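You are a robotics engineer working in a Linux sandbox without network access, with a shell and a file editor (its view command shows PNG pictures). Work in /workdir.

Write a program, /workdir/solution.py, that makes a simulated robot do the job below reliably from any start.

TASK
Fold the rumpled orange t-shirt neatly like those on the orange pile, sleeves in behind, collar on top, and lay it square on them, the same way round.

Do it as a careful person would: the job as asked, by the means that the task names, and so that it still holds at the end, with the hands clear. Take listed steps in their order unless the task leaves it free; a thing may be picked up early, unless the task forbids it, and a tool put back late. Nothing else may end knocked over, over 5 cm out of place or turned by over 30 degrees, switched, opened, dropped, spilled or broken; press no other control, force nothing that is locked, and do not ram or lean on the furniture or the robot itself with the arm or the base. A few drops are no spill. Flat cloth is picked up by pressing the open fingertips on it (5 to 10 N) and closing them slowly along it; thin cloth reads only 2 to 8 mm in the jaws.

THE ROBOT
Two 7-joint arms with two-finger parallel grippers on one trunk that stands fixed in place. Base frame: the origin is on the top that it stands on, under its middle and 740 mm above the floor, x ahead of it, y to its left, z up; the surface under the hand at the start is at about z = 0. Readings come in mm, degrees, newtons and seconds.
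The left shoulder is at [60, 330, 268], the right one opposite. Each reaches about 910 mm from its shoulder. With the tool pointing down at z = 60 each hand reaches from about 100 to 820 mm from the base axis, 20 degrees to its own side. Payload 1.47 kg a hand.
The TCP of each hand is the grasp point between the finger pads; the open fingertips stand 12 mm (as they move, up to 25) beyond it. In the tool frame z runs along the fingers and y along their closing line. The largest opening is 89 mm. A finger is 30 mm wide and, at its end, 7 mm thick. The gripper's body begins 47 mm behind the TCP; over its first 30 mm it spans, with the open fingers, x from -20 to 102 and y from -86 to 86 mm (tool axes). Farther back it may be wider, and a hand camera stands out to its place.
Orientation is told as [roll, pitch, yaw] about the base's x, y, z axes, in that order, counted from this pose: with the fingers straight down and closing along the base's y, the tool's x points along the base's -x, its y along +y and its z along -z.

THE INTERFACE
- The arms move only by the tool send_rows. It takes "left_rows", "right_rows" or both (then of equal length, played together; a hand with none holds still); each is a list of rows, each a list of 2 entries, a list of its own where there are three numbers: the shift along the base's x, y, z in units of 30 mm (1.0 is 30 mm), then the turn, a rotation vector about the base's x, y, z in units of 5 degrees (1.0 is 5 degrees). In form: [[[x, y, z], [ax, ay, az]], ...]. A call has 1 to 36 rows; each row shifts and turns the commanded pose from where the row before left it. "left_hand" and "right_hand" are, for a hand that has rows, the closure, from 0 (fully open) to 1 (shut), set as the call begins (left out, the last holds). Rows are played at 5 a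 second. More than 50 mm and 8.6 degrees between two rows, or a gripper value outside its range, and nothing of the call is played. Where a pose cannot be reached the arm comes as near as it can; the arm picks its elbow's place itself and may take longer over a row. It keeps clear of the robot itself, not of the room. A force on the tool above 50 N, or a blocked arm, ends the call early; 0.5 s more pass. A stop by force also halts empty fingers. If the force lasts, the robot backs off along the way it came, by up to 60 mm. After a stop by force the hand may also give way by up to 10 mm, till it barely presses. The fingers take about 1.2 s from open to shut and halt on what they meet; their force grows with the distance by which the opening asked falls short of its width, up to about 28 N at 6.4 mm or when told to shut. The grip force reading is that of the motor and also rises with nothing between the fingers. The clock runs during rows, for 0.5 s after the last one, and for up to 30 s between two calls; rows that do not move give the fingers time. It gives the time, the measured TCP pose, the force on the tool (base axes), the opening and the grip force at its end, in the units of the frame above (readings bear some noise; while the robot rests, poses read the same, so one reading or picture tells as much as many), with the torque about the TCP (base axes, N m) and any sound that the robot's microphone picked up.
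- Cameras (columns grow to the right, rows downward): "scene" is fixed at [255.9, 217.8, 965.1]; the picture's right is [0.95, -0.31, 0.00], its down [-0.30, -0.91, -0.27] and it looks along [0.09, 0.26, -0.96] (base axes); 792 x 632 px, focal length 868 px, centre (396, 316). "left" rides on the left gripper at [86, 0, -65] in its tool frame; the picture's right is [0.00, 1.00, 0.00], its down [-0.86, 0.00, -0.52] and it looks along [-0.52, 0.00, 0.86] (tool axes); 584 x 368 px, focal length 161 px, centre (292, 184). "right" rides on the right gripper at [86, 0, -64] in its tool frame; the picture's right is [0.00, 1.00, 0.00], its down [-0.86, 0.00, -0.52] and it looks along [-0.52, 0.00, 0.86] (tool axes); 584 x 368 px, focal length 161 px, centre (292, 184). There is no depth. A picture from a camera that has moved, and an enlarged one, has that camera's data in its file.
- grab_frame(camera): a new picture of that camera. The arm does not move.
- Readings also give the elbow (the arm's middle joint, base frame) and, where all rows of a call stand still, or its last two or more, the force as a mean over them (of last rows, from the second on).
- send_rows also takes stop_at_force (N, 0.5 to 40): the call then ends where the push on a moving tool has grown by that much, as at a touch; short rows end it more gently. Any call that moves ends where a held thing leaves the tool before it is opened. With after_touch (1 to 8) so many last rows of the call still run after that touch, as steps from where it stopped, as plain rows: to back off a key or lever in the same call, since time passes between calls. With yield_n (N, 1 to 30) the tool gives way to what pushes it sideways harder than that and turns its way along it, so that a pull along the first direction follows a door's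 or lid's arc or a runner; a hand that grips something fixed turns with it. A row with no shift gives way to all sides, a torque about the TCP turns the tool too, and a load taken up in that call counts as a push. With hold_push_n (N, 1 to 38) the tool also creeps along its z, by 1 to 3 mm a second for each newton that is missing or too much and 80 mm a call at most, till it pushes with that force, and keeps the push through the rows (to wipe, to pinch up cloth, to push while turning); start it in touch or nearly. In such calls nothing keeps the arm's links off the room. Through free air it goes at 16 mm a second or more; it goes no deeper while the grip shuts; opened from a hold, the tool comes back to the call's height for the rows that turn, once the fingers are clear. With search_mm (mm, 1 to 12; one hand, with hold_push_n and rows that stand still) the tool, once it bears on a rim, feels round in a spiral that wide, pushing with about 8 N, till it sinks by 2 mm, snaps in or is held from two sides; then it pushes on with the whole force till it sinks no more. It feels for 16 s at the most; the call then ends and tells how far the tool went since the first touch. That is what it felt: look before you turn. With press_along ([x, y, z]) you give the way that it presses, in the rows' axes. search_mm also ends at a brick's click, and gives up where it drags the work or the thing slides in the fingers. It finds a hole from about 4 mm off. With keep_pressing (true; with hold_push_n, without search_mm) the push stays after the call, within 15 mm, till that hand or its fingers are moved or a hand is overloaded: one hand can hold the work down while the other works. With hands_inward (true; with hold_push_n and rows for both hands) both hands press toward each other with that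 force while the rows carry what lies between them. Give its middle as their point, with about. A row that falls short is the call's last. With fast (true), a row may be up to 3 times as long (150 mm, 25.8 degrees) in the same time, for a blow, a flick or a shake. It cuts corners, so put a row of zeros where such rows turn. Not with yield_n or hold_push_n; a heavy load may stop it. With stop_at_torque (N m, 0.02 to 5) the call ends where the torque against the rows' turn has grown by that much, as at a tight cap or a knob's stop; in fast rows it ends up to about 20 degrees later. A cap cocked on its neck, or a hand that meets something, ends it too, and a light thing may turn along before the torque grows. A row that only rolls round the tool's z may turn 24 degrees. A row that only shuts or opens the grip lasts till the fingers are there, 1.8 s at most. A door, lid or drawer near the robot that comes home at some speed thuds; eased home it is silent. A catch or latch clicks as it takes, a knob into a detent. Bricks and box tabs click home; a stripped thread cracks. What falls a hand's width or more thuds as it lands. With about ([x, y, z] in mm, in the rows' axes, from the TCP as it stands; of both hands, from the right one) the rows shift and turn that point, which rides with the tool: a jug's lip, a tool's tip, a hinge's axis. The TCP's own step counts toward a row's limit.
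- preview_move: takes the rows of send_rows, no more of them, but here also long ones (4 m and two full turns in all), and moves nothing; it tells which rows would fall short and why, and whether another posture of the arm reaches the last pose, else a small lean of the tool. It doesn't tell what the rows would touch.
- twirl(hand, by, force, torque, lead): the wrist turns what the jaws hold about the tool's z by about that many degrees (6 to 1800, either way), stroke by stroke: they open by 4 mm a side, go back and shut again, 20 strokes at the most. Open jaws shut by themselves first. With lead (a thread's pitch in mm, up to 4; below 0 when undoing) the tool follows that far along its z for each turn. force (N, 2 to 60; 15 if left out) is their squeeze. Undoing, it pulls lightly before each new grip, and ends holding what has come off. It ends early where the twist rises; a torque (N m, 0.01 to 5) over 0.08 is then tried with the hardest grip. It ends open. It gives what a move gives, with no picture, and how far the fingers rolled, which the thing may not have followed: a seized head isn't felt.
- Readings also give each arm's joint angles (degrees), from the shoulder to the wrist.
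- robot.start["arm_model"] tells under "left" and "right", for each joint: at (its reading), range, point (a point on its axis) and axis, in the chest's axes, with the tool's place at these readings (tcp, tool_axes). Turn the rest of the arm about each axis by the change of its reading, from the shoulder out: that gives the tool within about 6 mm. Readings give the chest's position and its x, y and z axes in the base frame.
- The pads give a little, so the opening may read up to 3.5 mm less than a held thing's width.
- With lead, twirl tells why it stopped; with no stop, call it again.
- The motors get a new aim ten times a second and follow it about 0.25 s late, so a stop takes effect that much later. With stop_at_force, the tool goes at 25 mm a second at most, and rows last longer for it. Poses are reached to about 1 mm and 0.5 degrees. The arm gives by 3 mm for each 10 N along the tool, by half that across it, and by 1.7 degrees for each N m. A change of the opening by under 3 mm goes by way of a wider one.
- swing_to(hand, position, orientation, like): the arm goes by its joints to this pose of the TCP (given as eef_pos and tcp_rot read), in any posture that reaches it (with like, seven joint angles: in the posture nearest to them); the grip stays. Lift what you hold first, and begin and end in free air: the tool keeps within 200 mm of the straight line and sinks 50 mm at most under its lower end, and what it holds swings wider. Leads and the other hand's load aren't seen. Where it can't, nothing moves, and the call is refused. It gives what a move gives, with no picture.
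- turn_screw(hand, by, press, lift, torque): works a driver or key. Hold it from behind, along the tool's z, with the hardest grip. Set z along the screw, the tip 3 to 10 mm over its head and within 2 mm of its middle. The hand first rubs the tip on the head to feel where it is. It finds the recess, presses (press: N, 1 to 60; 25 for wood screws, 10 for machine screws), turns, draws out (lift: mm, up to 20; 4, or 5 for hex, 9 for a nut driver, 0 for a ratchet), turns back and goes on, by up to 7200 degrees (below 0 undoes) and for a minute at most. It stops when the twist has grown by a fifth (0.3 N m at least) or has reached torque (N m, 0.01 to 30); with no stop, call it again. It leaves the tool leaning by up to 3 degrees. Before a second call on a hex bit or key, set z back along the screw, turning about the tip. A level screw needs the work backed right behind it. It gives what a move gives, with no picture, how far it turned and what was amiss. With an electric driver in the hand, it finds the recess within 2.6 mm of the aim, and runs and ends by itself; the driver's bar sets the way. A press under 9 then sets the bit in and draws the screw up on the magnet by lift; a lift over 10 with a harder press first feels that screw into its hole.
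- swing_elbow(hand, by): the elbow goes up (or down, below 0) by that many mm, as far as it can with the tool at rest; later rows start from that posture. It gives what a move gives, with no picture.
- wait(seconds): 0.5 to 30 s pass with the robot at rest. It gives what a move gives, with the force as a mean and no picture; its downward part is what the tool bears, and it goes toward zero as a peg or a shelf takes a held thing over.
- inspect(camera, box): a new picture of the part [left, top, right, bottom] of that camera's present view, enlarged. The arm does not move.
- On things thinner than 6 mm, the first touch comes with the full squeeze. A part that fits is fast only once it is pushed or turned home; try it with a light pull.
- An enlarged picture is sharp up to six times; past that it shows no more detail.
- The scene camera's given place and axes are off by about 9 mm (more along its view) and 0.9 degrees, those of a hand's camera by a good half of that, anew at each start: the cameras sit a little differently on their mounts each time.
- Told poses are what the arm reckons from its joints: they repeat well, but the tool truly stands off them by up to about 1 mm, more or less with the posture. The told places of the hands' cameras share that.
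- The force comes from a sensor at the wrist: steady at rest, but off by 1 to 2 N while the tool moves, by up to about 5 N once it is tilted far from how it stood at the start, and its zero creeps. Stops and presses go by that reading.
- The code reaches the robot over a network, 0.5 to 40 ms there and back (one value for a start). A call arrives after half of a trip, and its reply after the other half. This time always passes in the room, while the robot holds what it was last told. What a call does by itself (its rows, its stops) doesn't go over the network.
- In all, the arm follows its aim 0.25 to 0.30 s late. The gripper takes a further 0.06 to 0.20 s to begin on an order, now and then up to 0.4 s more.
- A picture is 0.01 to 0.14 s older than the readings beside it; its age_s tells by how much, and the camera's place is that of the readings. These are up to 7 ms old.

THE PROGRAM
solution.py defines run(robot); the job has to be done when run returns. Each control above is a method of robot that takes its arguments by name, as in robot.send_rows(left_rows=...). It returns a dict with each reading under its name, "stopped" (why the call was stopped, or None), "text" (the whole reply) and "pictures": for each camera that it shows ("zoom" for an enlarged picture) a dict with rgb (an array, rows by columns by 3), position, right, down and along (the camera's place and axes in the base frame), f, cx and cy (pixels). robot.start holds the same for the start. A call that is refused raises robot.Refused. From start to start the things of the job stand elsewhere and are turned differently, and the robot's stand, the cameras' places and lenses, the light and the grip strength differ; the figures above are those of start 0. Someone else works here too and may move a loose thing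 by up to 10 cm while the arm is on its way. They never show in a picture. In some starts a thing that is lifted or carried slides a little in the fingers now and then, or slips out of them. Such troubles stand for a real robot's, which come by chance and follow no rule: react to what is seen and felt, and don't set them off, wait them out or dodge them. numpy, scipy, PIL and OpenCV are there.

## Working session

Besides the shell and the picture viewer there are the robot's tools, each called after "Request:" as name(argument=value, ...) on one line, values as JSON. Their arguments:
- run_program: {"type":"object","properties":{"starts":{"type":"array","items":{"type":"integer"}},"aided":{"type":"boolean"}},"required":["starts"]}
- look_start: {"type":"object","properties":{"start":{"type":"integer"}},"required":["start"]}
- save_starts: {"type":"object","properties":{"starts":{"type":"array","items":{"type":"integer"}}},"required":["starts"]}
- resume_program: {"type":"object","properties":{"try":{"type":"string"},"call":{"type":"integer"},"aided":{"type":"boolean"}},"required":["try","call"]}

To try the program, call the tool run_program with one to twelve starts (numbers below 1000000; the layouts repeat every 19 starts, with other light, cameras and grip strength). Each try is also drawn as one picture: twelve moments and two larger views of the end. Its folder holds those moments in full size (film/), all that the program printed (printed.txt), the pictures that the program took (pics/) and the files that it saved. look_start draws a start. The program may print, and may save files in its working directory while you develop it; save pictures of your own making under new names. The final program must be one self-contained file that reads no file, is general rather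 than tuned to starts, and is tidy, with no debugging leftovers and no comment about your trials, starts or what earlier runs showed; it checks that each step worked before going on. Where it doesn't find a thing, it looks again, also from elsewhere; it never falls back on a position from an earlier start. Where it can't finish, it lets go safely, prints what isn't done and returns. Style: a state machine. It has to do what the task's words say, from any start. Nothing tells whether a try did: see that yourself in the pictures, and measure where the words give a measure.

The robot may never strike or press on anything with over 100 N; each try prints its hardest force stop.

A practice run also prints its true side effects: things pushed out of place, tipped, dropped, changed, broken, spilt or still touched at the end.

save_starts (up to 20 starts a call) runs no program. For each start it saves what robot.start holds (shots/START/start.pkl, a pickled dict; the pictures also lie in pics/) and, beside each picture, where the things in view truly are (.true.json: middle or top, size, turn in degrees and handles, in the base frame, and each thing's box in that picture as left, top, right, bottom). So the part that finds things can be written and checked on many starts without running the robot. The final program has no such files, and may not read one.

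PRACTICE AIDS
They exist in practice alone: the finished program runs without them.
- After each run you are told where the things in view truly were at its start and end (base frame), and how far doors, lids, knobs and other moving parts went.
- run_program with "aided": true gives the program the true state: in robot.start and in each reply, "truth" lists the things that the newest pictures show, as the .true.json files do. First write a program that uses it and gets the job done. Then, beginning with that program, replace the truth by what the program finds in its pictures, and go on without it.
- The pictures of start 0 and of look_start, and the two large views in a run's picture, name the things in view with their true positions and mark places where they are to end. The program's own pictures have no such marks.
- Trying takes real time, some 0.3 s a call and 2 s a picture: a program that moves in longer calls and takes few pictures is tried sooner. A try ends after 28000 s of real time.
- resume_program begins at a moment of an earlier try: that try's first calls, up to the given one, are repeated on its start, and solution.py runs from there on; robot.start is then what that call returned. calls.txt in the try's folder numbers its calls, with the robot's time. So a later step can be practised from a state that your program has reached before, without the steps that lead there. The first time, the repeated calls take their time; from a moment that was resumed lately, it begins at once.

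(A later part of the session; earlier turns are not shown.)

```bash
cd /workdir; cat src/b_arms.py; cat dev/x.py; cat dev/mk.sh; cat dev/wrap.py
```

```text
# ------------------------------------------------------------------ the arms

SHOULDER = {'left': vec(60, 330, 268), 'right': vec(60, -330, 268)}
FULL_OPENING = 89.
EMPTY = 1.                   # jaws that read less hold nothing
STILL = [[0, 0, 0], [0, 0, 0]]

Aim = namedtuple('Aim', 'tip heading tilt roll', defaults=(0., 0.))
Aim.__doc__ = """Where the fingertips go. The jaws close across the heading; tilt swings the fingers
along it and is changed as reach demands; roll swings them to its left."""


class Setback(Exception):
    """A step did not work out, and the job has to be taken up again from a fresh look."""


class Hopeless(Exception):
    """The job cannot be finished."""


def azimuth(hand, point):
    return bearing(np.asarray(point)[:2] - SHOULDER[hand][:2])


def span(hand, point):
    return dist(np.asarray(point)[:2], SHOULDER[hand][:2])


def tool_axes(heading, tilt, roll):
    angles = np.stack(np.broadcast_arrays(heading, roll, np.negative(tilt)), -1)
    return Rotation.from_euler('ZXY', angles, degrees=True).as_matrix() * (1, -1, -1)


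def tip_offset(axes):
    """From the TCP to the lowest edge of the nearly shut fingertips."""
    return 23 * axes[..., 2] - 12 * axes[..., 0] * np.clip(6 * axes[..., 2:, 0], -1, 1)


def tool_pose(hand, aim):
    """TCP and axes for an aim, tilted so that the arm neither stretches out nor backs its elbow into the wall."""
    tilts = aim.tilt + np.arange(-70., 71.)
    axes = tool_axes(aim.heading, tilts, aim.roll)
    tcps, fingers = aim.tip - tip_offset(axes), axes[..., 2]
    flange = tcps - 247 * fingers - SHOULDER[hand]
    aside = flange - fingers * (flange * fingers).sum(1, keepdims=True)
    wrist = flange - 76 * aside / np.linalg.norm(aside, axis=1, keepdims=True)
    reach = np.linalg.norm(wrist, axis=1)
    upper_arm = np.degrees(np.arctan2(np.hypot(wrist[:, 0], wrist[:, 1]), wrist[:, 2])
                           - np.arccos(np.clip((298 ** 2 + reach ** 2 - 351 ** 2) / (2 * 298 * reach), -1, 1)))
    backmost = np.interp(azimuth(hand, aim.tip), (30, 55), (-22, -33)) if hand == 'right' else -22
    cost = (abs(tilts - aim.tilt) + 3 * np.maximum(0, reach - 606) + 10 * np.maximum(0, backmost - upper_arm)
            + np.maximum(0, 190 - reach))
    best = int(np.argmin(cost))
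    return tcps[best], axes[best]


def blend(a, b, share):
    return Aim(*(p + share * (q - p) for p, q in zip(a, b)))


class Linkage:
    """One arm's joints, to foresee where its elbow drifts as it follows rows with the least joint motion."""

    def __init__(self, model, chest, outward):
        self.outward = outward
        self.zero, self.axes = np.array(model['at']), np.array(model['axis'])
        self.points = np.vstack([model['point'], model['tcp']]) + chest

    def posed(self, angles):
        axes, points = self.axes.copy(), self.points.copy()
        for joint, angle in enumerate(angles - self.zero):
            turn = Rotation.from_rotvec(axes[joint] * angle, degrees=True).as_matrix()
            axes[joint:] = axes[joint:] @ turn.T
            points[joint:] = points[joint] + (points[joint:] - points[joint]) @ turn.T
        return axes, points

    def step(self, angles, row):
        axes, points = self.posed(angles)
        jacobian = np.vstack([np.cross(axes, points[7] - points[:7]).T / 1000, axes.T])
        return np.degrees(np.linalg.pinv(jacobian, .01) @ vec(*np.multiply(row[0], .03), *np.radians(row[1]) * 5))

    def safe_rows(self, angles, rows):
        """How many of the rows can be played before the elbow nears the wall or hangs far to one side."""
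        angles = np.array(angles, float)
        for count, row in enumerate(rows):
            angles += self.step(angles + self.step(angles, row) / 2, row)
            shoulder, elbow, wrist = self.posed(angles)[1][[1, 3, 5]]
            aside = (elbow - shoulder)[:2] @ unit(bearing(wrist - shoulder) + self.outward)
            if not -80 < aside < 150 or abs(aside) > 25 and elbow[0] < -65:
                return count
        return len(rows)


class Arms:
    """Both arms, with their grippers and cameras."""

    def __init__(self, robot):
        self.robot, self.readings = robot, dict(robot.start)
        self.shut = set()
        self.mount = {hand: np.zeros(6) for hand in HANDS}
        self.first = {hand: (robot.start['pictures'][hand], *self.pose(hand)) for hand in HANDS}
        self.linkage = {hand: Linkage(robot.start['arm_model'][hand], robot.start['chest position'], outward)
                        for hand, outward in zip(HANDS, (90, -90))}

    def pose(self, hand):
        turn = Rotation.from_euler('xyz', self.readings[hand + '_tcp_rot'], degrees=True).as_matrix()
        return vec(*self.readings[hand + '_eef_pos']), turn * (-1, 1, -1)

    def aim(self, hand):
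        tcp, axes = self.pose(hand)
        heading, roll, pitch = Rotation.from_matrix(axes * (1, -1, -1)).as_euler('ZXY', degrees=True)
        return Aim(tcp + tip_offset(axes), wrap(heading, azimuth(hand, tcp)), -pitch, roll)

    def tip(self, hand):
        return self.aim(hand).tip

    def shifted(self, hand, *offsets):
        """Aims at these offsets from where the hand is now."""
        aim = self.aim(hand)
        return [aim._replace(tip=aim.tip + offset) for offset in offsets]

    def holds(self, hand):
        return hand in self.shut and self.readings[hand + '_gripper_width'] > EMPTY

    def check_holds(self):
        for hand in sorted(self.shut):
            if not self.holds(hand):
                raise Setback(f'the cloth slipped from the {hand} hand')

    def send(self, rows, openings=None, **options):
        """Play rows, as many calls as it takes; gives why they stopped early, if they did."""
        for hand, opening in (openings or {}).items():
            options[hand + '_hand'] = 1 - opening / FULL_OPENING
            (self.shut.discard if opening else self.shut.add)(hand)
        done, total = 0, len(next(iter(rows.values())))
        while done < total:
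            count = min(36, total - done)
            if 'hold_push_n' not in options:
                count = min(self.clear_elbow(hand, r[done:done + count]) for hand, r in rows.items())
            reply = self.robot.send_rows(**{hand + '_rows': r[done:done + count] for hand, r in rows.items()},
                                         **options)
            self.readings.update(reply)
            if reply['stopped']:
                return reply['stopped']
            done += count
        return None

    def clear_elbow(self, hand, rows):
        """Swing the elbow up if the rows would soon take it astray; gives how many may then be played."""
        count = self.linkage[hand].safe_rows(self.readings[hand + '_joint angles'], rows)
        if count < min(len(rows), 4) and rows[0] != STILL:
            self.readings.update(self.robot.swing_elbow(hand=hand, by=120))
            count = self.linkage[hand].safe_rows(self.readings[hand + '_joint angles'], rows)
        return max(count, min(len(rows), 2))

    def rows_for(self, ways, pace):
        aims = {hand: self.aim(hand) for hand in ways}
        poses = {hand: self.pose(hand) for hand in ways}
        rows = {hand: [] for hand in ways}
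        for leg in zip(*ways.values()):
            goals = dict(zip(ways, leg))
            count = max(math.ceil(max(dist(goals[hand].tip, aims[hand].tip) / pace,
                                      dist(goals[hand][1:], aims[hand][1:]) / 8, 1)) for hand in ways)
            for share in np.arange(1, count + 1) / count:
                reached = {hand: tool_pose(hand, blend(aims[hand], goals[hand], share)) for hand in ways}
                steps = {hand: (reached[hand][0] - poses[hand][0],
                                Rotation.from_matrix(reached[hand][1] @ poses[hand][1].T).as_rotvec(degrees=True))
                         for hand in ways}
                parts = max(math.ceil(max(np.linalg.norm(shift) / 49, np.linalg.norm(turn) / 8.5, 1))
                            for shift, turn in steps.values())
                for hand, (shift, turn) in steps.items():
                    rows[hand] += [[(shift / parts / 30).tolist(), (turn / parts / 5).tolist()]] * parts
                poses = reached
            aims = goals
        return rows

    def move(self, pace=42, rest=0, openings=None, **ways):
        """Take each hand through its list of aims, pace mm to a row, and check that it all went well."""
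        rows = {hand: r + [STILL] * rest for hand, r in self.rows_for(ways, pace).items()}
        stopped = self.send(rows, openings)
        self.check_holds()
        for hand, way in ways.items():
            if dist(self.tip(hand), way[-1].tip) > 15:
                raise Setback(f'the {hand} hand fell short: {stopped}')

    def open(self, hands, opening):
        self.send({hand: [STILL] for hand in hands}, dict.fromkeys(hands, opening))

    def pinch(self, opening=38, **spots):
        """Press the open fingertips on the cloth at each aim, and close them along it."""
        ways = {}
        for hand, spot in spots.items():
            fingers = tool_pose(hand, spot)[1][:, 2]
            ways[hand] = [spot._replace(tip=spot.tip + offset) for offset in (30 * UP - 70 * fingers, 40 * UP, 9 * UP)]
        self.move(openings=dict.fromkeys(spots, opening), **ways)
        self.send({hand: [STILL] * 5 for hand in spots}, hold_push_n=6)
        self.send({hand: [STILL] for hand in spots}, dict.fromkeys(spots, 0), hold_push_n=6)
        for hand in spots:
            if not self.holds(hand):
                raise Setback(f'the {hand} hand caught no cloth')

    def stretch(self, most, slack):
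        """Draw the hands apart until the cloth is taut; gives their distance, less the slack."""
        along = self.tip('left') - self.tip('right')
        along /= np.linalg.norm(along)
        ways = {'left': self.shifted('left', along * most / 2), 'right': self.shifted('right', -along * most / 2)}
        self.send(self.rows_for(ways, 4), stop_at_force=1.6)
        self.check_holds()
        return dist(self.tip('left'), self.tip('right')) - slack

    def release(self, away, hands=HANDS, opening=24):
        """Let go of cloth that lies on something, and back off without lifting it."""
        self.open(hands, opening)
        self.move(pace=30, **{hand: self.shifted(hand, at(8 * away, 12), at(22 * away, 80)) for hand in hands})

    def picture(self, hand, points=None):
        """A picture by that hand's camera, enlarged to the points if any are given."""
        if points is None:
            return Camera(self.robot.grab_frame(camera=hand)['pictures'][hand], self.mount[hand])
        first, first_tcp, first_axes = self.first[hand]
        tcp, axes = self.pose(hand)
        pixels = Camera(first).project(first_tcp + (np.asarray(points) - tcp) @ axes @ first_axes.T)
        size = vec(*first['rgb'].shape[1::-1])
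        low = np.clip(pixels.min(0), 0, size - 40)
        box = [*low, *np.clip(pixels.max(0), low + 40, size)]
        reply = self.robot.inspect(camera=hand, box=[int(edge) for edge in box])
        return Camera(reply['pictures']['zoom'], self.mount[hand])

P = dict(t=5, s=38, apart=0, under=0, over=0, lift_t=14, opening=44, skew=0, second=0, press=0, rel=24, out=34, drop=3, lroll=0, rroll=0, stroke=0, hroll=0, along=6, proll=10, push=8, cs=62, ct=32)
def fold_in_half(self):
    arms, strip = self.arms, self.look_at_strip()
    shoulder, hem = strip.ends(16)
    self.collar = strip.collar
    start, end = strip.table(vec((hem - 14, 16), (shoulder + P['s'], P['t'])))
    heading = strip.angle - 90
    arms.pinch(46, left=Aim(at(start, 0), heading))
    arms.move(pace=26, left=[Aim(at(start + share * (end - start), z), heading, 0, share * P['hroll'])
                             for share, z in ((.03, 40), (.3, 150), (.6, 150), (.9, 65), (1, 22))])
    arms.release(-unit(strip.angle), ['left'])
    return self.fold_corner if P['second'] else self.lift_by_crease
Job.fold_in_half = fold_in_half
def fold_corner(self):
    arms, strip = self.arms, self.look_at_strip()
    along, across = strip.outline.T
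    near = strip.outline[(across > 60) & (across < 160)]
    tip = near[np.argmax(near @ unit(-20))]
    print('   corner', tip)
    start, end = strip.table(vec(tip - 17 * unit(-20), (P['cs'], self.collar + HALF_WIDTH - P['ct'])))
    heading = strip.angle - 20
    arms.pinch(36, left=Aim(at(start, 0), heading))
    arms.move(pace=26, left=[Aim(at(start + share * (end - start), z), heading - 40 * share)
                             for share, z in ((.03, 40), (.25, 120), (.6, 130), (.9, 65), (1, 22))])
    arms.release(unit(bearing(end - start)), ['left'])
    return self.lift_by_crease
Job.fold_corner = fold_corner
def lift_by_crease(self):
    arms, strip = self.arms, self.look_at_strip()
    shoulder, fold = strip.ends(14)
    first, last = max(shoulder, 22) + 20, fold - 20
    self.apart, self.offset = last - first + P['apart'], (first + last - fold) / 2 + P['along']
    top, bottom = strip.table(vec((first, P['lift_t']), (last, P['lift_t'])))
    arms.pinch(P['opening'], P['push'], 8, right=grasp('right', top, strip.angle, 4)._replace(roll=P['proll']), left=Aim(at(bottom, 4), strip.angle, 0, P['proll']))
    middle, back = (top + bottom) / 2, unit(strip.angle + 90)
    self.carry(32, (at(middle + 20 * back, 100), 85, (0, 0), (10, 0)),
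               (at(middle + 90 * back - (0, 40), self.pile.top + 380), 80, (-5, -10), (10, 0)))
    return self.lay_on_pile
Job.lift_by_crease = lift_by_crease
def lay_on_pile(self):
    width = np.clip(2 * self.collar + 16, 202, 222)
    under, over = 289 - 1.5 * width + P['under'], width / 2 - 121 + P['over']
    first = self.station(90 + under, 400)
    self.carry(32, *TURN(self, first), first, rest=2)
    self.placings += 1
    last = [self.station(across + over, height) for across, height in OVER]
    m, a, l, r = last[-1]
    last[-1] = (m, a + P['skew'], (l[0], l[1] + P['lroll']), (r[0], r[1] + P['rroll']))
    self.carry(20, *(self.station(across + under, height) for across, height in LAY), *last)
    self.arms.open(HANDS, P['rel'])
    away = unit(self.pile.angle + 90)
    self.arms.move(pace=20, **{hand: self.arms.shifted(hand, at(P['out'] * away, P['drop']), at((P['out'] + 6) * away, 80)) for hand in HANDS})
    if P['press']:
        arms, pile = self.arms, self.pile
        arms.move(left=[Aim(vec(400, 330, 330), 30)]); self.withdraw()
        arms.robot.state = 'before_check'; arms.picture('right', around(pile.centre, pile.top, 240))
        for spot in ((85, -65), (85, 30), (-10, -70)):
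            point = pile.centre + turning(pile.angle) @ vec(*spot)
            aim = lambda z: Aim(at(point, pile.top + z), pile.angle)
            arms.move(right=[aim(70), aim(28)], openings={'right': 50})
            arms.send({'right': [STILL] * 8}, hold_push_n=5)
            arms.move(right=[aim(70)])
    return self.check
Job.lay_on_pile = lay_on_pile

def pinch(self, opening=38, push=6, rows=5, **spots):
    ways = {}
    for hand, spot in spots.items():
        fingers = tool_pose(hand, spot)[1][:, 2]
        ways[hand] = [spot._replace(tip=spot.tip + offset) for offset in (30 * UP - 70 * fingers, 40 * UP, 9 * UP)]
    self.move(openings=dict.fromkeys(spots, opening), **ways)
    self.send({hand: [STILL] * rows for hand in spots}, hold_push_n=push, press_along=[0, 0, -1])
    self.send({hand: [STILL] for hand in spots}, dict.fromkeys(spots, 0), hold_push_n=push, press_along=[0, 0, -1])
    for hand in spots:
        if not self.holds(hand):
            raise Setback(f'the {hand} hand caught no cloth')
Arms.pinch = pinch
def let_go(self):
    arms = self.arms
    away, along = unit(self.pile.angle + 90), unit(self.pile.angle)
    arms.shut = set(HANDS)
    if P.get('snap'): arms.robot.grab_frame(camera='scene')
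    if P.get('lower'): arms.move(pace=10, **{hand: arms.shifted(hand, at(P['lower'][0] * away, P['lower'][1])) for hand in HANDS})
    arms.open(HANDS, P['rel'])
    arms.move(pace=20, **{hand: arms.shifted(hand, *(at(q * away + s * along * side, z) for q, s, z in P['exit'])) for hand, side in zip(HANDS, (1, -1))})
    if P.get('nudge'):
        pile = self.pile
        arms.move(left=[Aim(vec(400, 330, 330), 30)]); self.withdraw()
        arms.robot.state = 'before_check'; arms.picture('right', around(pile.centre, pile.top, 240))
        aim = lambda s, q, z: Aim(at(pile.centre + s * along + q * away, pile.top + z), pile.angle)
        arms.move(right=[aim(-95, 150, 80), aim(-95, 150, -4)], openings={'right': 8})
        arms.move(pace=10, right=[aim(-95, P['nudge'], 2), aim(-95, 140, 4), aim(-95, 140, 80)])
    return self.check
Job.let_go = let_go
#!/bin/bash
# mk.sh 'python lines'  -> development build;  mk.sh final -> final build
cd /workdir
cat src/a_vision.py src/b_arms.py src/c_job.py > core.py
if [ "$1" = final ]; then cp core.py solution.py; else (cat core.py dev/wrap.py; echo "$1") > solution.py; fi
python3 -m py_compile solution.py && echo built


# ======================================================= development wrapper
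import os, pickle, time, builtins, traceback
_log = open('log.txt', 'a', buffering=1)
def print(*a): builtins.print(*a, file=_log)
START = int(os.getcwd().rsplit('start', 1)[1].split('_')[0])
I = lambda a: np.round(a).astype(int).tolist()
class Spy:
    def __init__(s, robot):
        s.r, s.start, s.Refused, s.k, s.t0, s.job, s.state = robot, robot.start, robot.Refused, CALL0, time.time(), None, ''
    def send_rows(s, **kw):
        rep = s.r.send_rows(**kw); s.k += 1
        line = '#%d %.0fr %.1fs' % (s.k, time.time() - s.t0, rep['clock'])
        for h in HANDS:
            if h + '_rows' in kw:
                line += ' | %s %s F%s w%.1f ex%d' % (h[0].upper(), I(rep[h + '_eef_pos']), rep[h + '_contact_force'], rep[h + '_gripper_width'], rep[h + '_elbow'][0])
        print(line, ' '.join(k for k in kw if k in ('hold_push_n', 'stop_at_force')))
        for t in rep['text'].split('\n'):
            if ': [' not in t and not any(k in t for k in ('clock', 'gripper_width', 'finger_force', 'truth', 'so far', 'as much as was asked')): print('     !', t[:200])
        s.tell(rep)
        return rep
    def swing_elbow(s, **kw):
        b = s.job.arms.readings[kw['hand'] + '_elbow']; rep = s.r.swing_elbow(**kw); s.k += 1
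        print('#%d %.0fr %.1fs swing %s' % (s.k, time.time() - s.t0, rep['clock'], kw['hand']), I(b), I(rep[kw['hand'] + '_elbow']), rep['stopped'] or '')
        return rep
    def tell(s, rep):
        for t in rep.get('truth') or []:
            if t['name'] == 'orange t-shirt' and VERBOSE: print('     truth', I(t['own_corners']), 'neck', I(t['neck']), t['lies_open'], 'top', t['top_z'])
    def keep(s, rep, cam, key):
        s.k += 1
        pic = dict(rep['pictures'][key]); pic['jpg'] = cv2.imencode('.jpg', pic.pop('rgb'), [1, 96])[1]
        j = s.job
        name = '%03d_%s_%s' % (s.k, s.state, cam)
        print('#%d picture %s' % (s.k, name))
        pickle.dump({'pic': pic, 'truth': rep.get('truth'), 'mount': j.arms.mount.get(cam), 'pile': tuple(j.pile) if j.pile else None, 'edge': j.table_edge, 'axis': j.axis}, open(name + '.pkl', 'wb'))
        return rep
    def grab_frame(s, camera): return s.keep(s.r.grab_frame(camera=camera), camera, camera)
    def inspect(s, camera, box): return s.keep(s.r.inspect(camera=camera, box=box), camera, 'zoom')
def save_job(job, name):
    d = {k: v for k, v in job.__dict__.items() if k not in ('arms', 'catalogue', 'shirt', 'clearance', 'pile') and not callable(v)}
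    d['pile'] = tuple(job.pile) if job.pile else None
    d['grip'] = None
    pickle.dump((d, job.arms.mount, job.arms.first, job.arms.robot.start['arm_model']), open(name, 'wb'))
def traced(name):
    f = getattr(Job, name)
    def g(self):
        spy = self.arms.robot; spy.state = name
        print('== %s (after call %d)' % (name, spy.k))
        if name in ('turn_over', 'fold_far_side'): print('   grip', I(np.array(self.grip)), round(bearing(self.grip[1] - self.grip[0])))
        if name in ('shake_out', 'spread'): print('   grip', I(self.grip.tip), round(self.grip.heading))
        if STOP_AT(name, self): print('stopping'); self.look(); return None
        try:
            return f(self)
        finally:
            if name == 'survey': print('   pile', np.round(self.pile.centre, 1), np.round(self.pile[1:5], 1), 'edge', self.table_edge, {h: np.round(m, 2).tolist() for h, m in self.arms.mount.items()})
            if name == 'assess' and self.shirt: print('   area', self.shirt.area, 'ink', len(self.shirt.ink), 'fit %.3f' % self.shirt.fit, self.shirt.pose and np.round(self.shirt.pose.values, 2).tolist())
            save_job(self, 'job.pk')
    g.__name__ = name
    setattr(Job, name, g)
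for _n in ('survey', 'assess', 'take_from_pile', 'shake_out', 'spread', 'turn_over', 'fold_far_side', 'fold_in_half', 'fold_corner', 'lift_by_crease', 'lay_on_pile', 'lay_again', 'check', 'recover'):
    if hasattr(Job, _n): traced(_n)
_strip = Strip.__init__
def _s(self, shirt, guess):
    _strip(self, shirt, guess)
    print('   strip angle %.1f wav %.1f collar %.1f miss %.1f' % (self.angle, self.waviness, self.collar, self.collar_miss), 'ends', I(self.ends(15)), 'widths', [round(self.width(f, f + 70)) for f in range(50, 420, 70)])
Strip.__init__ = _s
CALL0, VERBOSE, RESUME = 0, False, None
VARIANT = [START & 1, START >> 1 & 1, START >> 2 & 1]
STOP_AT = lambda name, job: False
def run(robot):
    try:
        spy = Spy(robot)
        if RESUME:
            d, mount, first, model = pickle.load(open('/workdir/runs/%s/job.pk' % RESUME[0], 'rb'))
            spy.start = {**robot.start, 'arm_model': model, 'pictures': {h: first[h][0] for h in HANDS}}
        job = spy.job = Job(spy)
        if RESUME:
            job.__dict__.update(d); job.pile = Pile(*d['pile']); job.arms.mount, job.arms.first = mount, first
            job.turns = job.placings = 0
            job.__dict__.update(RESUME[2] if len(RESUME) > 2 else {})
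            job.survey = getattr(job, RESUME[1])
        job.run()
    except Exception:
        print(traceback.format_exc()); raise
AGAIN = 0
SIDE_VIEW = 0
_check = Job.check
def check(self):
    nxt = _check(self)
    if SIDE_VIEW:
        a, pile = self.arms, self.pile
        self.arms.robot.state = 'side'
        try:
            a.move(pace=48, left=[Aim(at(pile.centre + (60, 340), 250), 0, 25), Aim(at(pile.centre + (60, 340), 80), 0, 25, -25)])
            a.picture('left', [at(c, z) for c in footprint(pile, 30, 20) for z in (0, 120)])
            a.move(pace=48, left=[Aim(at(pile.centre + (60, 340), 250), 0, 25)])
        except Setback as e: print('side view', e)
        self.withdraw()
    if nxt is None:
        print('   PASSED')
        if self.arms.readings['clock'] < AGAIN: return self.take_from_pile
    return nxt
Job.check = check
```

```bash
cd /workdir; cat src/a_vision.py; ls dev; ls runs | tail -30
```

```text
"""Fold a rumpled t-shirt like those on the pile and lay it square on them.

The shirt is shaken out and laid flat with its collar to the robot's right, both
sides are folded onto its back, and the strip is folded in half as it is laid on
the pile. Every step starts from a fresh look; what went wrong is spread again.
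Lengths are in mm and angles in degrees, in the base frame.
"""
import math
from collections import namedtuple

import cv2
import numpy as np
from scipy.optimize import least_squares, minimize
from scipy.spatial.transform import Rotation

HANDS = ('left', 'right')
UP = np.array([0., 0., 1.])


# ---------------------------------------------------------------- geometry

def vec(*values):
    return np.array(values, float)


def unit(angle):
    return vec(math.cos(math.radians(angle)), math.sin(math.radians(angle)))


def bearing(v):
    return math.degrees(math.atan2(v[1], v[0]))


def wrap(angle, about=0., period=360.):
    return (angle - about + period / 2) % period - period / 2 + about


def turning(angle):
    return np.column_stack([unit(angle), unit(angle + 90)])


def at(xy, z):
    return vec(xy[0], xy[1], z)


def dist(a, b):
    return float(np.linalg.norm(np.subtract(a, b)))


def densify(corners, spacing):
    """Evenly spaced points round a closed polygon."""
    sides = zip(corners, np.roll(corners, -1, axis=0))
    return np.vstack([np.linspace(a, b, max(1, round(dist(a, b) / spacing)), endpoint=False)
                      for a, b in sides])


def rectangle(centre, angle, length, width):
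    corners = vec((1, 1), (-1, 1), (-1, -1), (1, -1)) * (length / 2, width / 2)
    return centre + corners @ turning(angle).T


# ------------------------------------------------------ maps of the table top

MAP_ORIGIN = vec(0, -400)
MAP_SHAPE = (1320, 720)      # one pixel to the mm; rows run along y


def disc(diameter):
    return cv2.getStructuringElement(cv2.MORPH_ELLIPSE, (diameter, diameter))


def morph(mask, operation, diameter):
    return cv2.morphologyEx(mask.astype(np.uint8), operation, disc(diameter)) > 0


def draw(polygons, cell=1):
    mask = np.zeros((MAP_SHAPE[0] // cell, MAP_SHAPE[1] // cell), np.uint8)
    for polygon in polygons:
        if len(polygon) > 2:
            pixels = (polygon - MAP_ORIGIN - (cell - 1) / 2) / cell
            cv2.fillPoly(mask, [np.round(pixels * 16).astype(np.int32)], 1, shift=4)
    return mask.view(bool)


def sample(grid, points):
    pixels = np.round(points - MAP_ORIGIN).astype(int)
    return grid[np.clip(pixels[..., 1], 0, MAP_SHAPE[0] - 1), np.clip(pixels[..., 0], 0, MAP_SHAPE[1] - 1)]


def points_of(mask):
    return np.argwhere(mask)[:, ::-1] + MAP_ORIGIN


def outlines(mask, least_area):
    """Outer outlines of the mask's blobs, the largest first."""
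    found = cv2.findContours(mask.astype(np.uint8), cv2.RETR_EXTERNAL, cv2.CHAIN_APPROX_NONE)[0]
    found = sorted((c for c in found if cv2.contourArea(c) >= least_area), key=cv2.contourArea, reverse=True)
    return [c[:, 0] + MAP_ORIGIN for c in found]


def depth_in(mask):
    """Distance to the mask's edge: positive inside, negative outside."""
    inner, outer = (cv2.distanceTransform(m.astype(np.uint8), cv2.DIST_L2, 5) for m in (mask, ~mask))
    return np.where(mask, inner - .5, .5 - outer)


class Camera:
    """A picture and where it was taken; mount corrects the told place and axes."""

    def __init__(self, picture, mount=np.zeros(6)):
        axes = np.column_stack([picture['right'], picture['down'], picture['along']])
        self.picture = picture
        self.position = picture['position'] + axes @ mount[:3]
        self.axes = axes @ Rotation.from_rotvec(mount[3:], degrees=True).as_matrix()
        self.lens = vec((picture['f'], 0, picture['cx'] - .5), (0, picture['f'], picture['cy'] - .5), (0, 0, 1))

    def project(self, points):
        rays = (np.asarray(points, float) - self.position) @ self.axes @ self.lens.T
        return rays[..., :2] / np.maximum(rays[..., 2:], 1.)

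    def onto(self, points, z):
        """Where the sight lines through the points meet the level z."""
        rays = np.asarray(points, float) - self.position
        return (self.position + rays * (z - self.position[2]) / rays[..., 2:])[..., :2]

    def plan(self, z):
        """The picture redrawn as a map of the level z."""
        plane = np.column_stack([(1, 0, 0), (0, 1, 0), at(MAP_ORIGIN, z) - self.position])
        return cv2.warpPerspective(self.picture['rgb'], self.lens @ self.axes.T @ plane, MAP_SHAPE[::-1],
                                   flags=cv2.INTER_LINEAR | cv2.WARP_INVERSE_MAP)


class View:
    """What a camera shows of one level, sorted by colour."""

    def __init__(self, camera, z):
        self.camera, self.z = camera, z
        r, g, b = cv2.split(cv2.GaussianBlur(camera.plan(z), (0, 0), 1).astype(np.float32))
        hue = (g - b) / np.maximum(r - b, 1)
        self.seen = morph(r + g + b > 0, cv2.MORPH_ERODE, 9)
        self.table = (g > 1.05 * r) & (g > 1.05 * b) & (g > 35)
        self.orange = morph((r - g > .22 * r) & (r - b > .45 * r) & (hue > .24) & (hue < .56) & (r > 40),
                            cv2.MORPH_OPEN, 5)
        self.cloth = draw(outlines(morph(self.orange, cv2.MORPH_CLOSE, 5), 300))
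        self.paleness = b / np.maximum(r, 1)
        self.ink = morph(self.cloth, cv2.MORPH_ERODE, 9) & (self.paleness > .5) & (r > g) & (r > 110)

    def clutter(self):
        """Whatever is neither table nor orange cloth."""
        return morph(self.seen & ~self.table & ~self.cloth, cv2.MORPH_OPEN, 21)


# ------------------------------------------------------------------ the pile

Pile = namedtuple('Pile', 'centre angle length width top ink')
Pile.__doc__ = 'angle points from the collar to the fold; ink is the print, in the axes of the pile.'


def edge_bearing(outline, guess):
    """Bearing of a rectangle's sides, from the parts of its outline that run straight."""
    chords = np.roll(outline, -60, axis=0) - outline
    bearings = wrap(np.degrees(np.arctan2(chords[:, 1], chords[:, 0])), guess, 90)
    return float(np.median(bearings[abs(bearings - guess) < 12])) if (abs(bearings - guess) < 12).any() else guess


def find_pile(view):
    """The most rectangular orange thing that shows a whole print."""
    best, best_fill = None, .85
    for outline in outlines(view.cloth, 25000):
        blob = draw([outline])
        ink, body = points_of(view.ink & blob), points_of(blob)
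        if len(ink) < 600:
            continue
        angle = bearing(np.linalg.eigh(np.cov(ink.T))[1][:, 0])
        if (ink.mean(0) - body.mean(0)) @ unit(angle) < 0:
            angle += 180
        angle = wrap(edge_bearing(outline, angle))
        low, high = np.percentile(body @ turning(angle), [3, 97], axis=0)
        length, width = (high - low) / .94
        fill = len(body) / (length * width)
        if fill > best_fill and 160 < width < 300 and 180 < length < 330:
            centre = turning(angle) @ vec((low[0] + high[0]) / 2, ink.mean(0) @ unit(angle + 90))
            best = Pile(centre, angle, length, width, view.z, (ink - centre) @ turning(angle))
            best_fill = fill
    return best


def footprint(pile, end_margin=0., side_margin=0.):
    return rectangle(pile.centre, pile.angle, pile.length + 2 * end_margin, pile.width + 2 * side_margin)


def print_of(pile):
    return pile.centre + pile.ink @ turning(pile.angle).T


def print_middle(view, pile):
    """The weighted middle of the pile's print, to a fraction of a mm."""
    near = morph(draw([cv2.convexHull(np.float32(print_of(pile)))[:, 0]]), cv2.MORPH_DILATE, 17)
    near &= morph(view.cloth, cv2.MORPH_ERODE, 9)
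    weights = np.clip((view.paleness[near] - np.median(view.paleness[near]) - .08) / .4, 0, 1)
    return at(weights @ points_of(near) / weights.sum(), view.z)


def pile_shadow(pile, view, margin):
    """The part of the view's map that the pile hides."""
    box = [at(corner, z) for corner in footprint(pile, margin, margin) for z in (0, pile.top)]
    return draw([cv2.convexHull(view.camera.onto(box, view.z).astype(np.float32))[:, 0]])


def match_print(pile, view, reach, turn):
    """Where the view shows the pile's print: the pile as it would then lie, and how well that fits."""
    picture = cv2.GaussianBlur(view.ink.astype(np.float32), (0, 0), 2.5)
    half = int(np.abs(pile.ink).max()) + 30
    picture = cv2.copyMakeBorder(picture, *[half + reach] * 4, cv2.BORDER_CONSTANT)
    x, y = np.round(pile.centre - MAP_ORIGIN).astype(int)
    window = picture[y:y + 2 * (half + reach) + 1, x:x + 2 * (half + reach) + 1]
    best = (pile, 0.)
    for angle in pile.angle + np.arange(-turn, turn + 1, 1.5):
        pattern = np.zeros((2 * half + 1, 2 * half + 1), np.float32)
        columns, rows = np.round(pile.ink @ turning(angle).T + half).astype(int).T
        pattern[rows, columns] = 1
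        scores = cv2.matchTemplate(window, cv2.GaussianBlur(pattern, (0, 0), 2.5), cv2.TM_CCORR_NORMED)
        _, score, _, place = cv2.minMaxLoc(scores)
        if score > best[1]:
            best = (pile._replace(centre=vec(x, y) + MAP_ORIGIN + place - reach, angle=angle), score)
    return best


def calibrate(sightings):
    """The camera's mount and the height of a mark, from sightings (camera, mark) made from all sides."""
    def errors(unknown):
        misses = [Camera(camera.picture, unknown[:6]).project(unknown[6:]) - camera.project(mark)
                  for camera, mark in sightings]
        scales = [[dist(camera.position, mark) / camera.picture['f']] for camera, mark in sightings]
        return np.concatenate([(np.array(misses) * scales).ravel() / .6, unknown[:3] / 3, unknown[3:6] / .35])
    solution = least_squares(errors, vec(*np.zeros(6), *sightings[0][1]), loss='soft_l1', f_scale=2).x
    return solution[:6], float(solution[8])


# ------------------------------------------------------------------ the shirt
# The flat shirt has its own axes: u across from the middle, v from the collar to the hem.

HALF_WIDTH, LENGTH = 177., 486.
NECK, SHOULDER_SEAM = vec(58, 0), vec(150, 38)
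SLEEVE_TIP, HEM_CORNER = vec(268, 112), vec(HALF_WIDTH, LENGTH)
HALF_OUTLINE = vec((20, 19), (38, 14), (50, 7), NECK, (72, 8), SHOULDER_SEAM, SLEEVE_TIP, (215, 204),
                   (HALF_WIDTH, 194), HEM_CORNER)
OUTLINE = densify(np.vstack([HALF_OUTLINE, HALF_OUTLINE[::-1] * (-1, 1)]), 5)
MIDDLE = vec(0, 225)
CHEST = vec(0, 150)
CELL = 3


class Pose:
    """A shirt lying with one straight fold at most: x, y, angle, fold angle, fold distance, two shrinkages."""
    STEP = vec(12, 12, 5, 8, 15, .04, .04)

    def __init__(self, values):
        self.values = np.asarray(values, float)
        self.angle, self.normal, self.fold = self.values[2], unit(self.values[3]), self.values[4]

    def beyond(self, points):
        return (points - MIDDLE) @ self.normal - self.fold

    def place(self, points):
        folded = points - MIDDLE - 2 * np.maximum(self.beyond(points), 0)[..., None] * self.normal
        return self.values[:2] + (folded * (1 - self.values[5:])) @ turning(self.angle).T

    def layers(self):
        placed, over = self.place(OUTLINE), self.beyond(OUTLINE) > 0
        return placed[~over], placed[over]

    def covered(self, point):
        """Whether another part of the shirt lies on or under this point."""
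        beyond = self.beyond(point)
        other = self.layers()[0 if beyond > 0 else 1].astype(np.float32)
        return abs(beyond) > 55 and len(other) > 2 and cv2.pointPolygonTest(other, self.place(point), True) > -12


def radial_profile(points, centre):
    offsets = points - centre
    bins = (np.degrees(np.arctan2(offsets[:, 1], offsets[:, 0])) // 6).astype(int) % 60
    profile = np.zeros(60)
    np.maximum.at(profile, bins, np.hypot(*offsets.T))
    return profile


def fold_catalogue():
    """Folded shapes with their centroids and radial profiles, to start the fit from."""
    folds = [(angle, fold) for angle in range(0, 360, 12) for fold in range(0, 260, 35)]
    entries = []
    for angle, fold in folds:
        layers = Pose((360, 260, 0, angle, fold, 0, 0)).layers()
        if len(layers[1]) > 15 or not entries or fold == 245 and angle == 0:
            centroid = np.argwhere(draw(layers, CELL)).mean(0)[::-1] * CELL + MAP_ORIGIN
            entries.append((angle, fold, vec(360, 260) - centroid, radial_profile(np.vstack(layers), centroid)))
    return entries


class Shirt:
    """The loose shirt as one view shows it."""

    def __init__(self, view, outline, hidden):
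        self.outline, self.mask = outline, draw([outline])
        self.ink = points_of(view.ink & self.mask)
        self.centre = points_of(self.mask).mean(0)
        self.area = int(self.mask.sum())
        self.depth = depth_in(self.mask)
        self.hidden = morph(hidden, cv2.MORPH_DILATE, 9)
        self.pose, self.fit = None, 0.

    def recognise(self, catalogue):
        """Fit the folded pattern to the outline; fit is their overlap, from 0 to 1."""
        def coarse(mask):
            return cv2.resize(mask.astype(np.float32), None, fx=1 / CELL, fy=1 / CELL, interpolation=cv2.INTER_AREA)
        inside = coarse(morph(self.mask, cv2.MORPH_DILATE, 3))
        outside = (1 - inside) * (1 - coarse(self.hidden))
        total = inside.sum()

        def misfit(values):
            mask = draw(Pose(values).layers(), CELL).view(np.uint8)
            count = cv2.countNonZero(mask)
            overlap = cv2.mean(inside, mask)[0] * count / (total + cv2.mean(outside, mask)[0] * count)
            return 1 - overlap + .8 * (values[5:] ** 2).sum() + 8 * (np.minimum(values[5:], 0) ** 2).sum()

        def refine(values, evaluations):
            simplex = values + np.vstack([np.zeros(7), np.diag(Pose.STEP)])
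            found = minimize(misfit, values, method='Nelder-Mead',
                             options={'initial_simplex': simplex, 'maxfev': evaluations})
            return found.fun, found.x

        seen = radial_profile(self.outline, self.centre)
        turned = np.array([np.roll(seen, -k) for k in range(60)]) / seen.mean()
        guesses = []
        for angle, fold, offset, profile in catalogue:
            gaps = np.abs(turned - profile / profile.mean()).mean(1)
            dips = np.flatnonzero((gaps <= np.roll(gaps, 1)) & (gaps <= np.roll(gaps, -1)))
            for k in dips[np.argsort(gaps[dips])[:2]]:
                values = vec(*(self.centre + turning(6 * k) @ offset), 6 * k, angle, fold, .03, .03)
                guesses.append((misfit(values), values))
        for keep, evaluations in ((24, 70), (7, 200), (2, 350)):
            guesses = [refine(values, evaluations) for _, values in sorted(guesses, key=lambda g: g[0])[:keep]]
        cost, values = min(guesses, key=lambda g: g[0])
        self.pose, self.fit = Pose(values), 1 - cost

    def snap(self, points, pivot, reach=40, turn=15):
        """Shift and turn the points onto the outline: gives that move, and the mean miss that is left."""
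        shifts = np.mgrid[-reach:reach + 1:2, -reach:reach + 1:2].reshape(2, -1).T
        best = (np.inf,)
        for angle in np.arange(-turn, turn + 1, 2.5):
            tried = pivot + (points - pivot) @ turning(angle).T + shifts[:, None]
            misses = np.where(sample(self.hidden, tried), 3, np.minimum(abs(sample(self.depth, tried)), 12)).mean(1)
            costs = misses + np.hypot(*shifts.T) / 60 + abs(angle) / 40
            k = int(np.argmin(costs))
            if costs[k] < best[0]:
                best = (costs[k], angle, shifts[k], misses[k])
        _, angle, shift, miss = best
        return (lambda p: pivot + (p - pivot) @ turning(angle).T + shift), float(miss)

    def local(self, mark, radius):
        """A map from the pattern to the table that holds near the mark, and its mean miss."""
        near = OUTLINE[np.hypot(*(OUTLINE - mark).T) < radius]
        near = near[(self.pose.beyond(near) > 0) == (self.pose.beyond(mark) > 0)]
        move, miss = self.snap(self.pose.place(near), self.pose.place(mark))
        return (lambda p: move(self.pose.place(p))), miss

    def corner(self, guess, outward, reach=60):
        """The point of the outline near the guess that lies farthest in that direction."""
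        gaps = np.hypot(*(self.outline - guess).T)
        near = self.outline[gaps < max(reach, gaps.min() + 15)]
        return near[np.argmax(near @ outward)]

    def within(self, point, depth):
        """The nearest place that lies that deep inside the outline."""
        inner = points_of(self.depth >= min(depth, self.depth.max()))
        return inner[np.argmin(np.hypot(*(inner - point).T))]
chk.py
crop.py
dbg1.py
dv.py
e1.py
e10.py
e11.py
e12.py
e13.py
e14.py
e15.py
e16.py
e17.py
e2.py
e3.py
e4.py
e5.py
e6.py
e7.py
e8.py
e9.py
elbow_test.py
ex.sh
ex2.sh
f1err.py
f2.py
fin.py
fit_test.py
fp.py
gap.py
geo.py
hang.py
j1.py
kin.py
land.py
lib.py
m2.py
m3.py
m4.py
mg.py
mg2.py
mj.py
mj2.py
mk.sh
mkj.sh
mock.py
ov.py
ov2.py
ov3.py
pile_test.py
raw.py
res.py
sh.py
show.py
snap.py
sum.py
t3mock.py
tip.py
tp.py
vis.py
wrap.py
x.py
028_start2
028_start4
028_start5
028_start6
028_start9
029_start1
030_start1
031_start19
031_start22
031_start23
031_start24
031_start25
031_start26
031_start28
031_start30
031_start31
031_start34
031_start36
032_start24
033_start28
034_start24
035_start24
036_start24
037_start28
038_start28
039_start24
040_start24
041_start24
042_start28
043_start28
```

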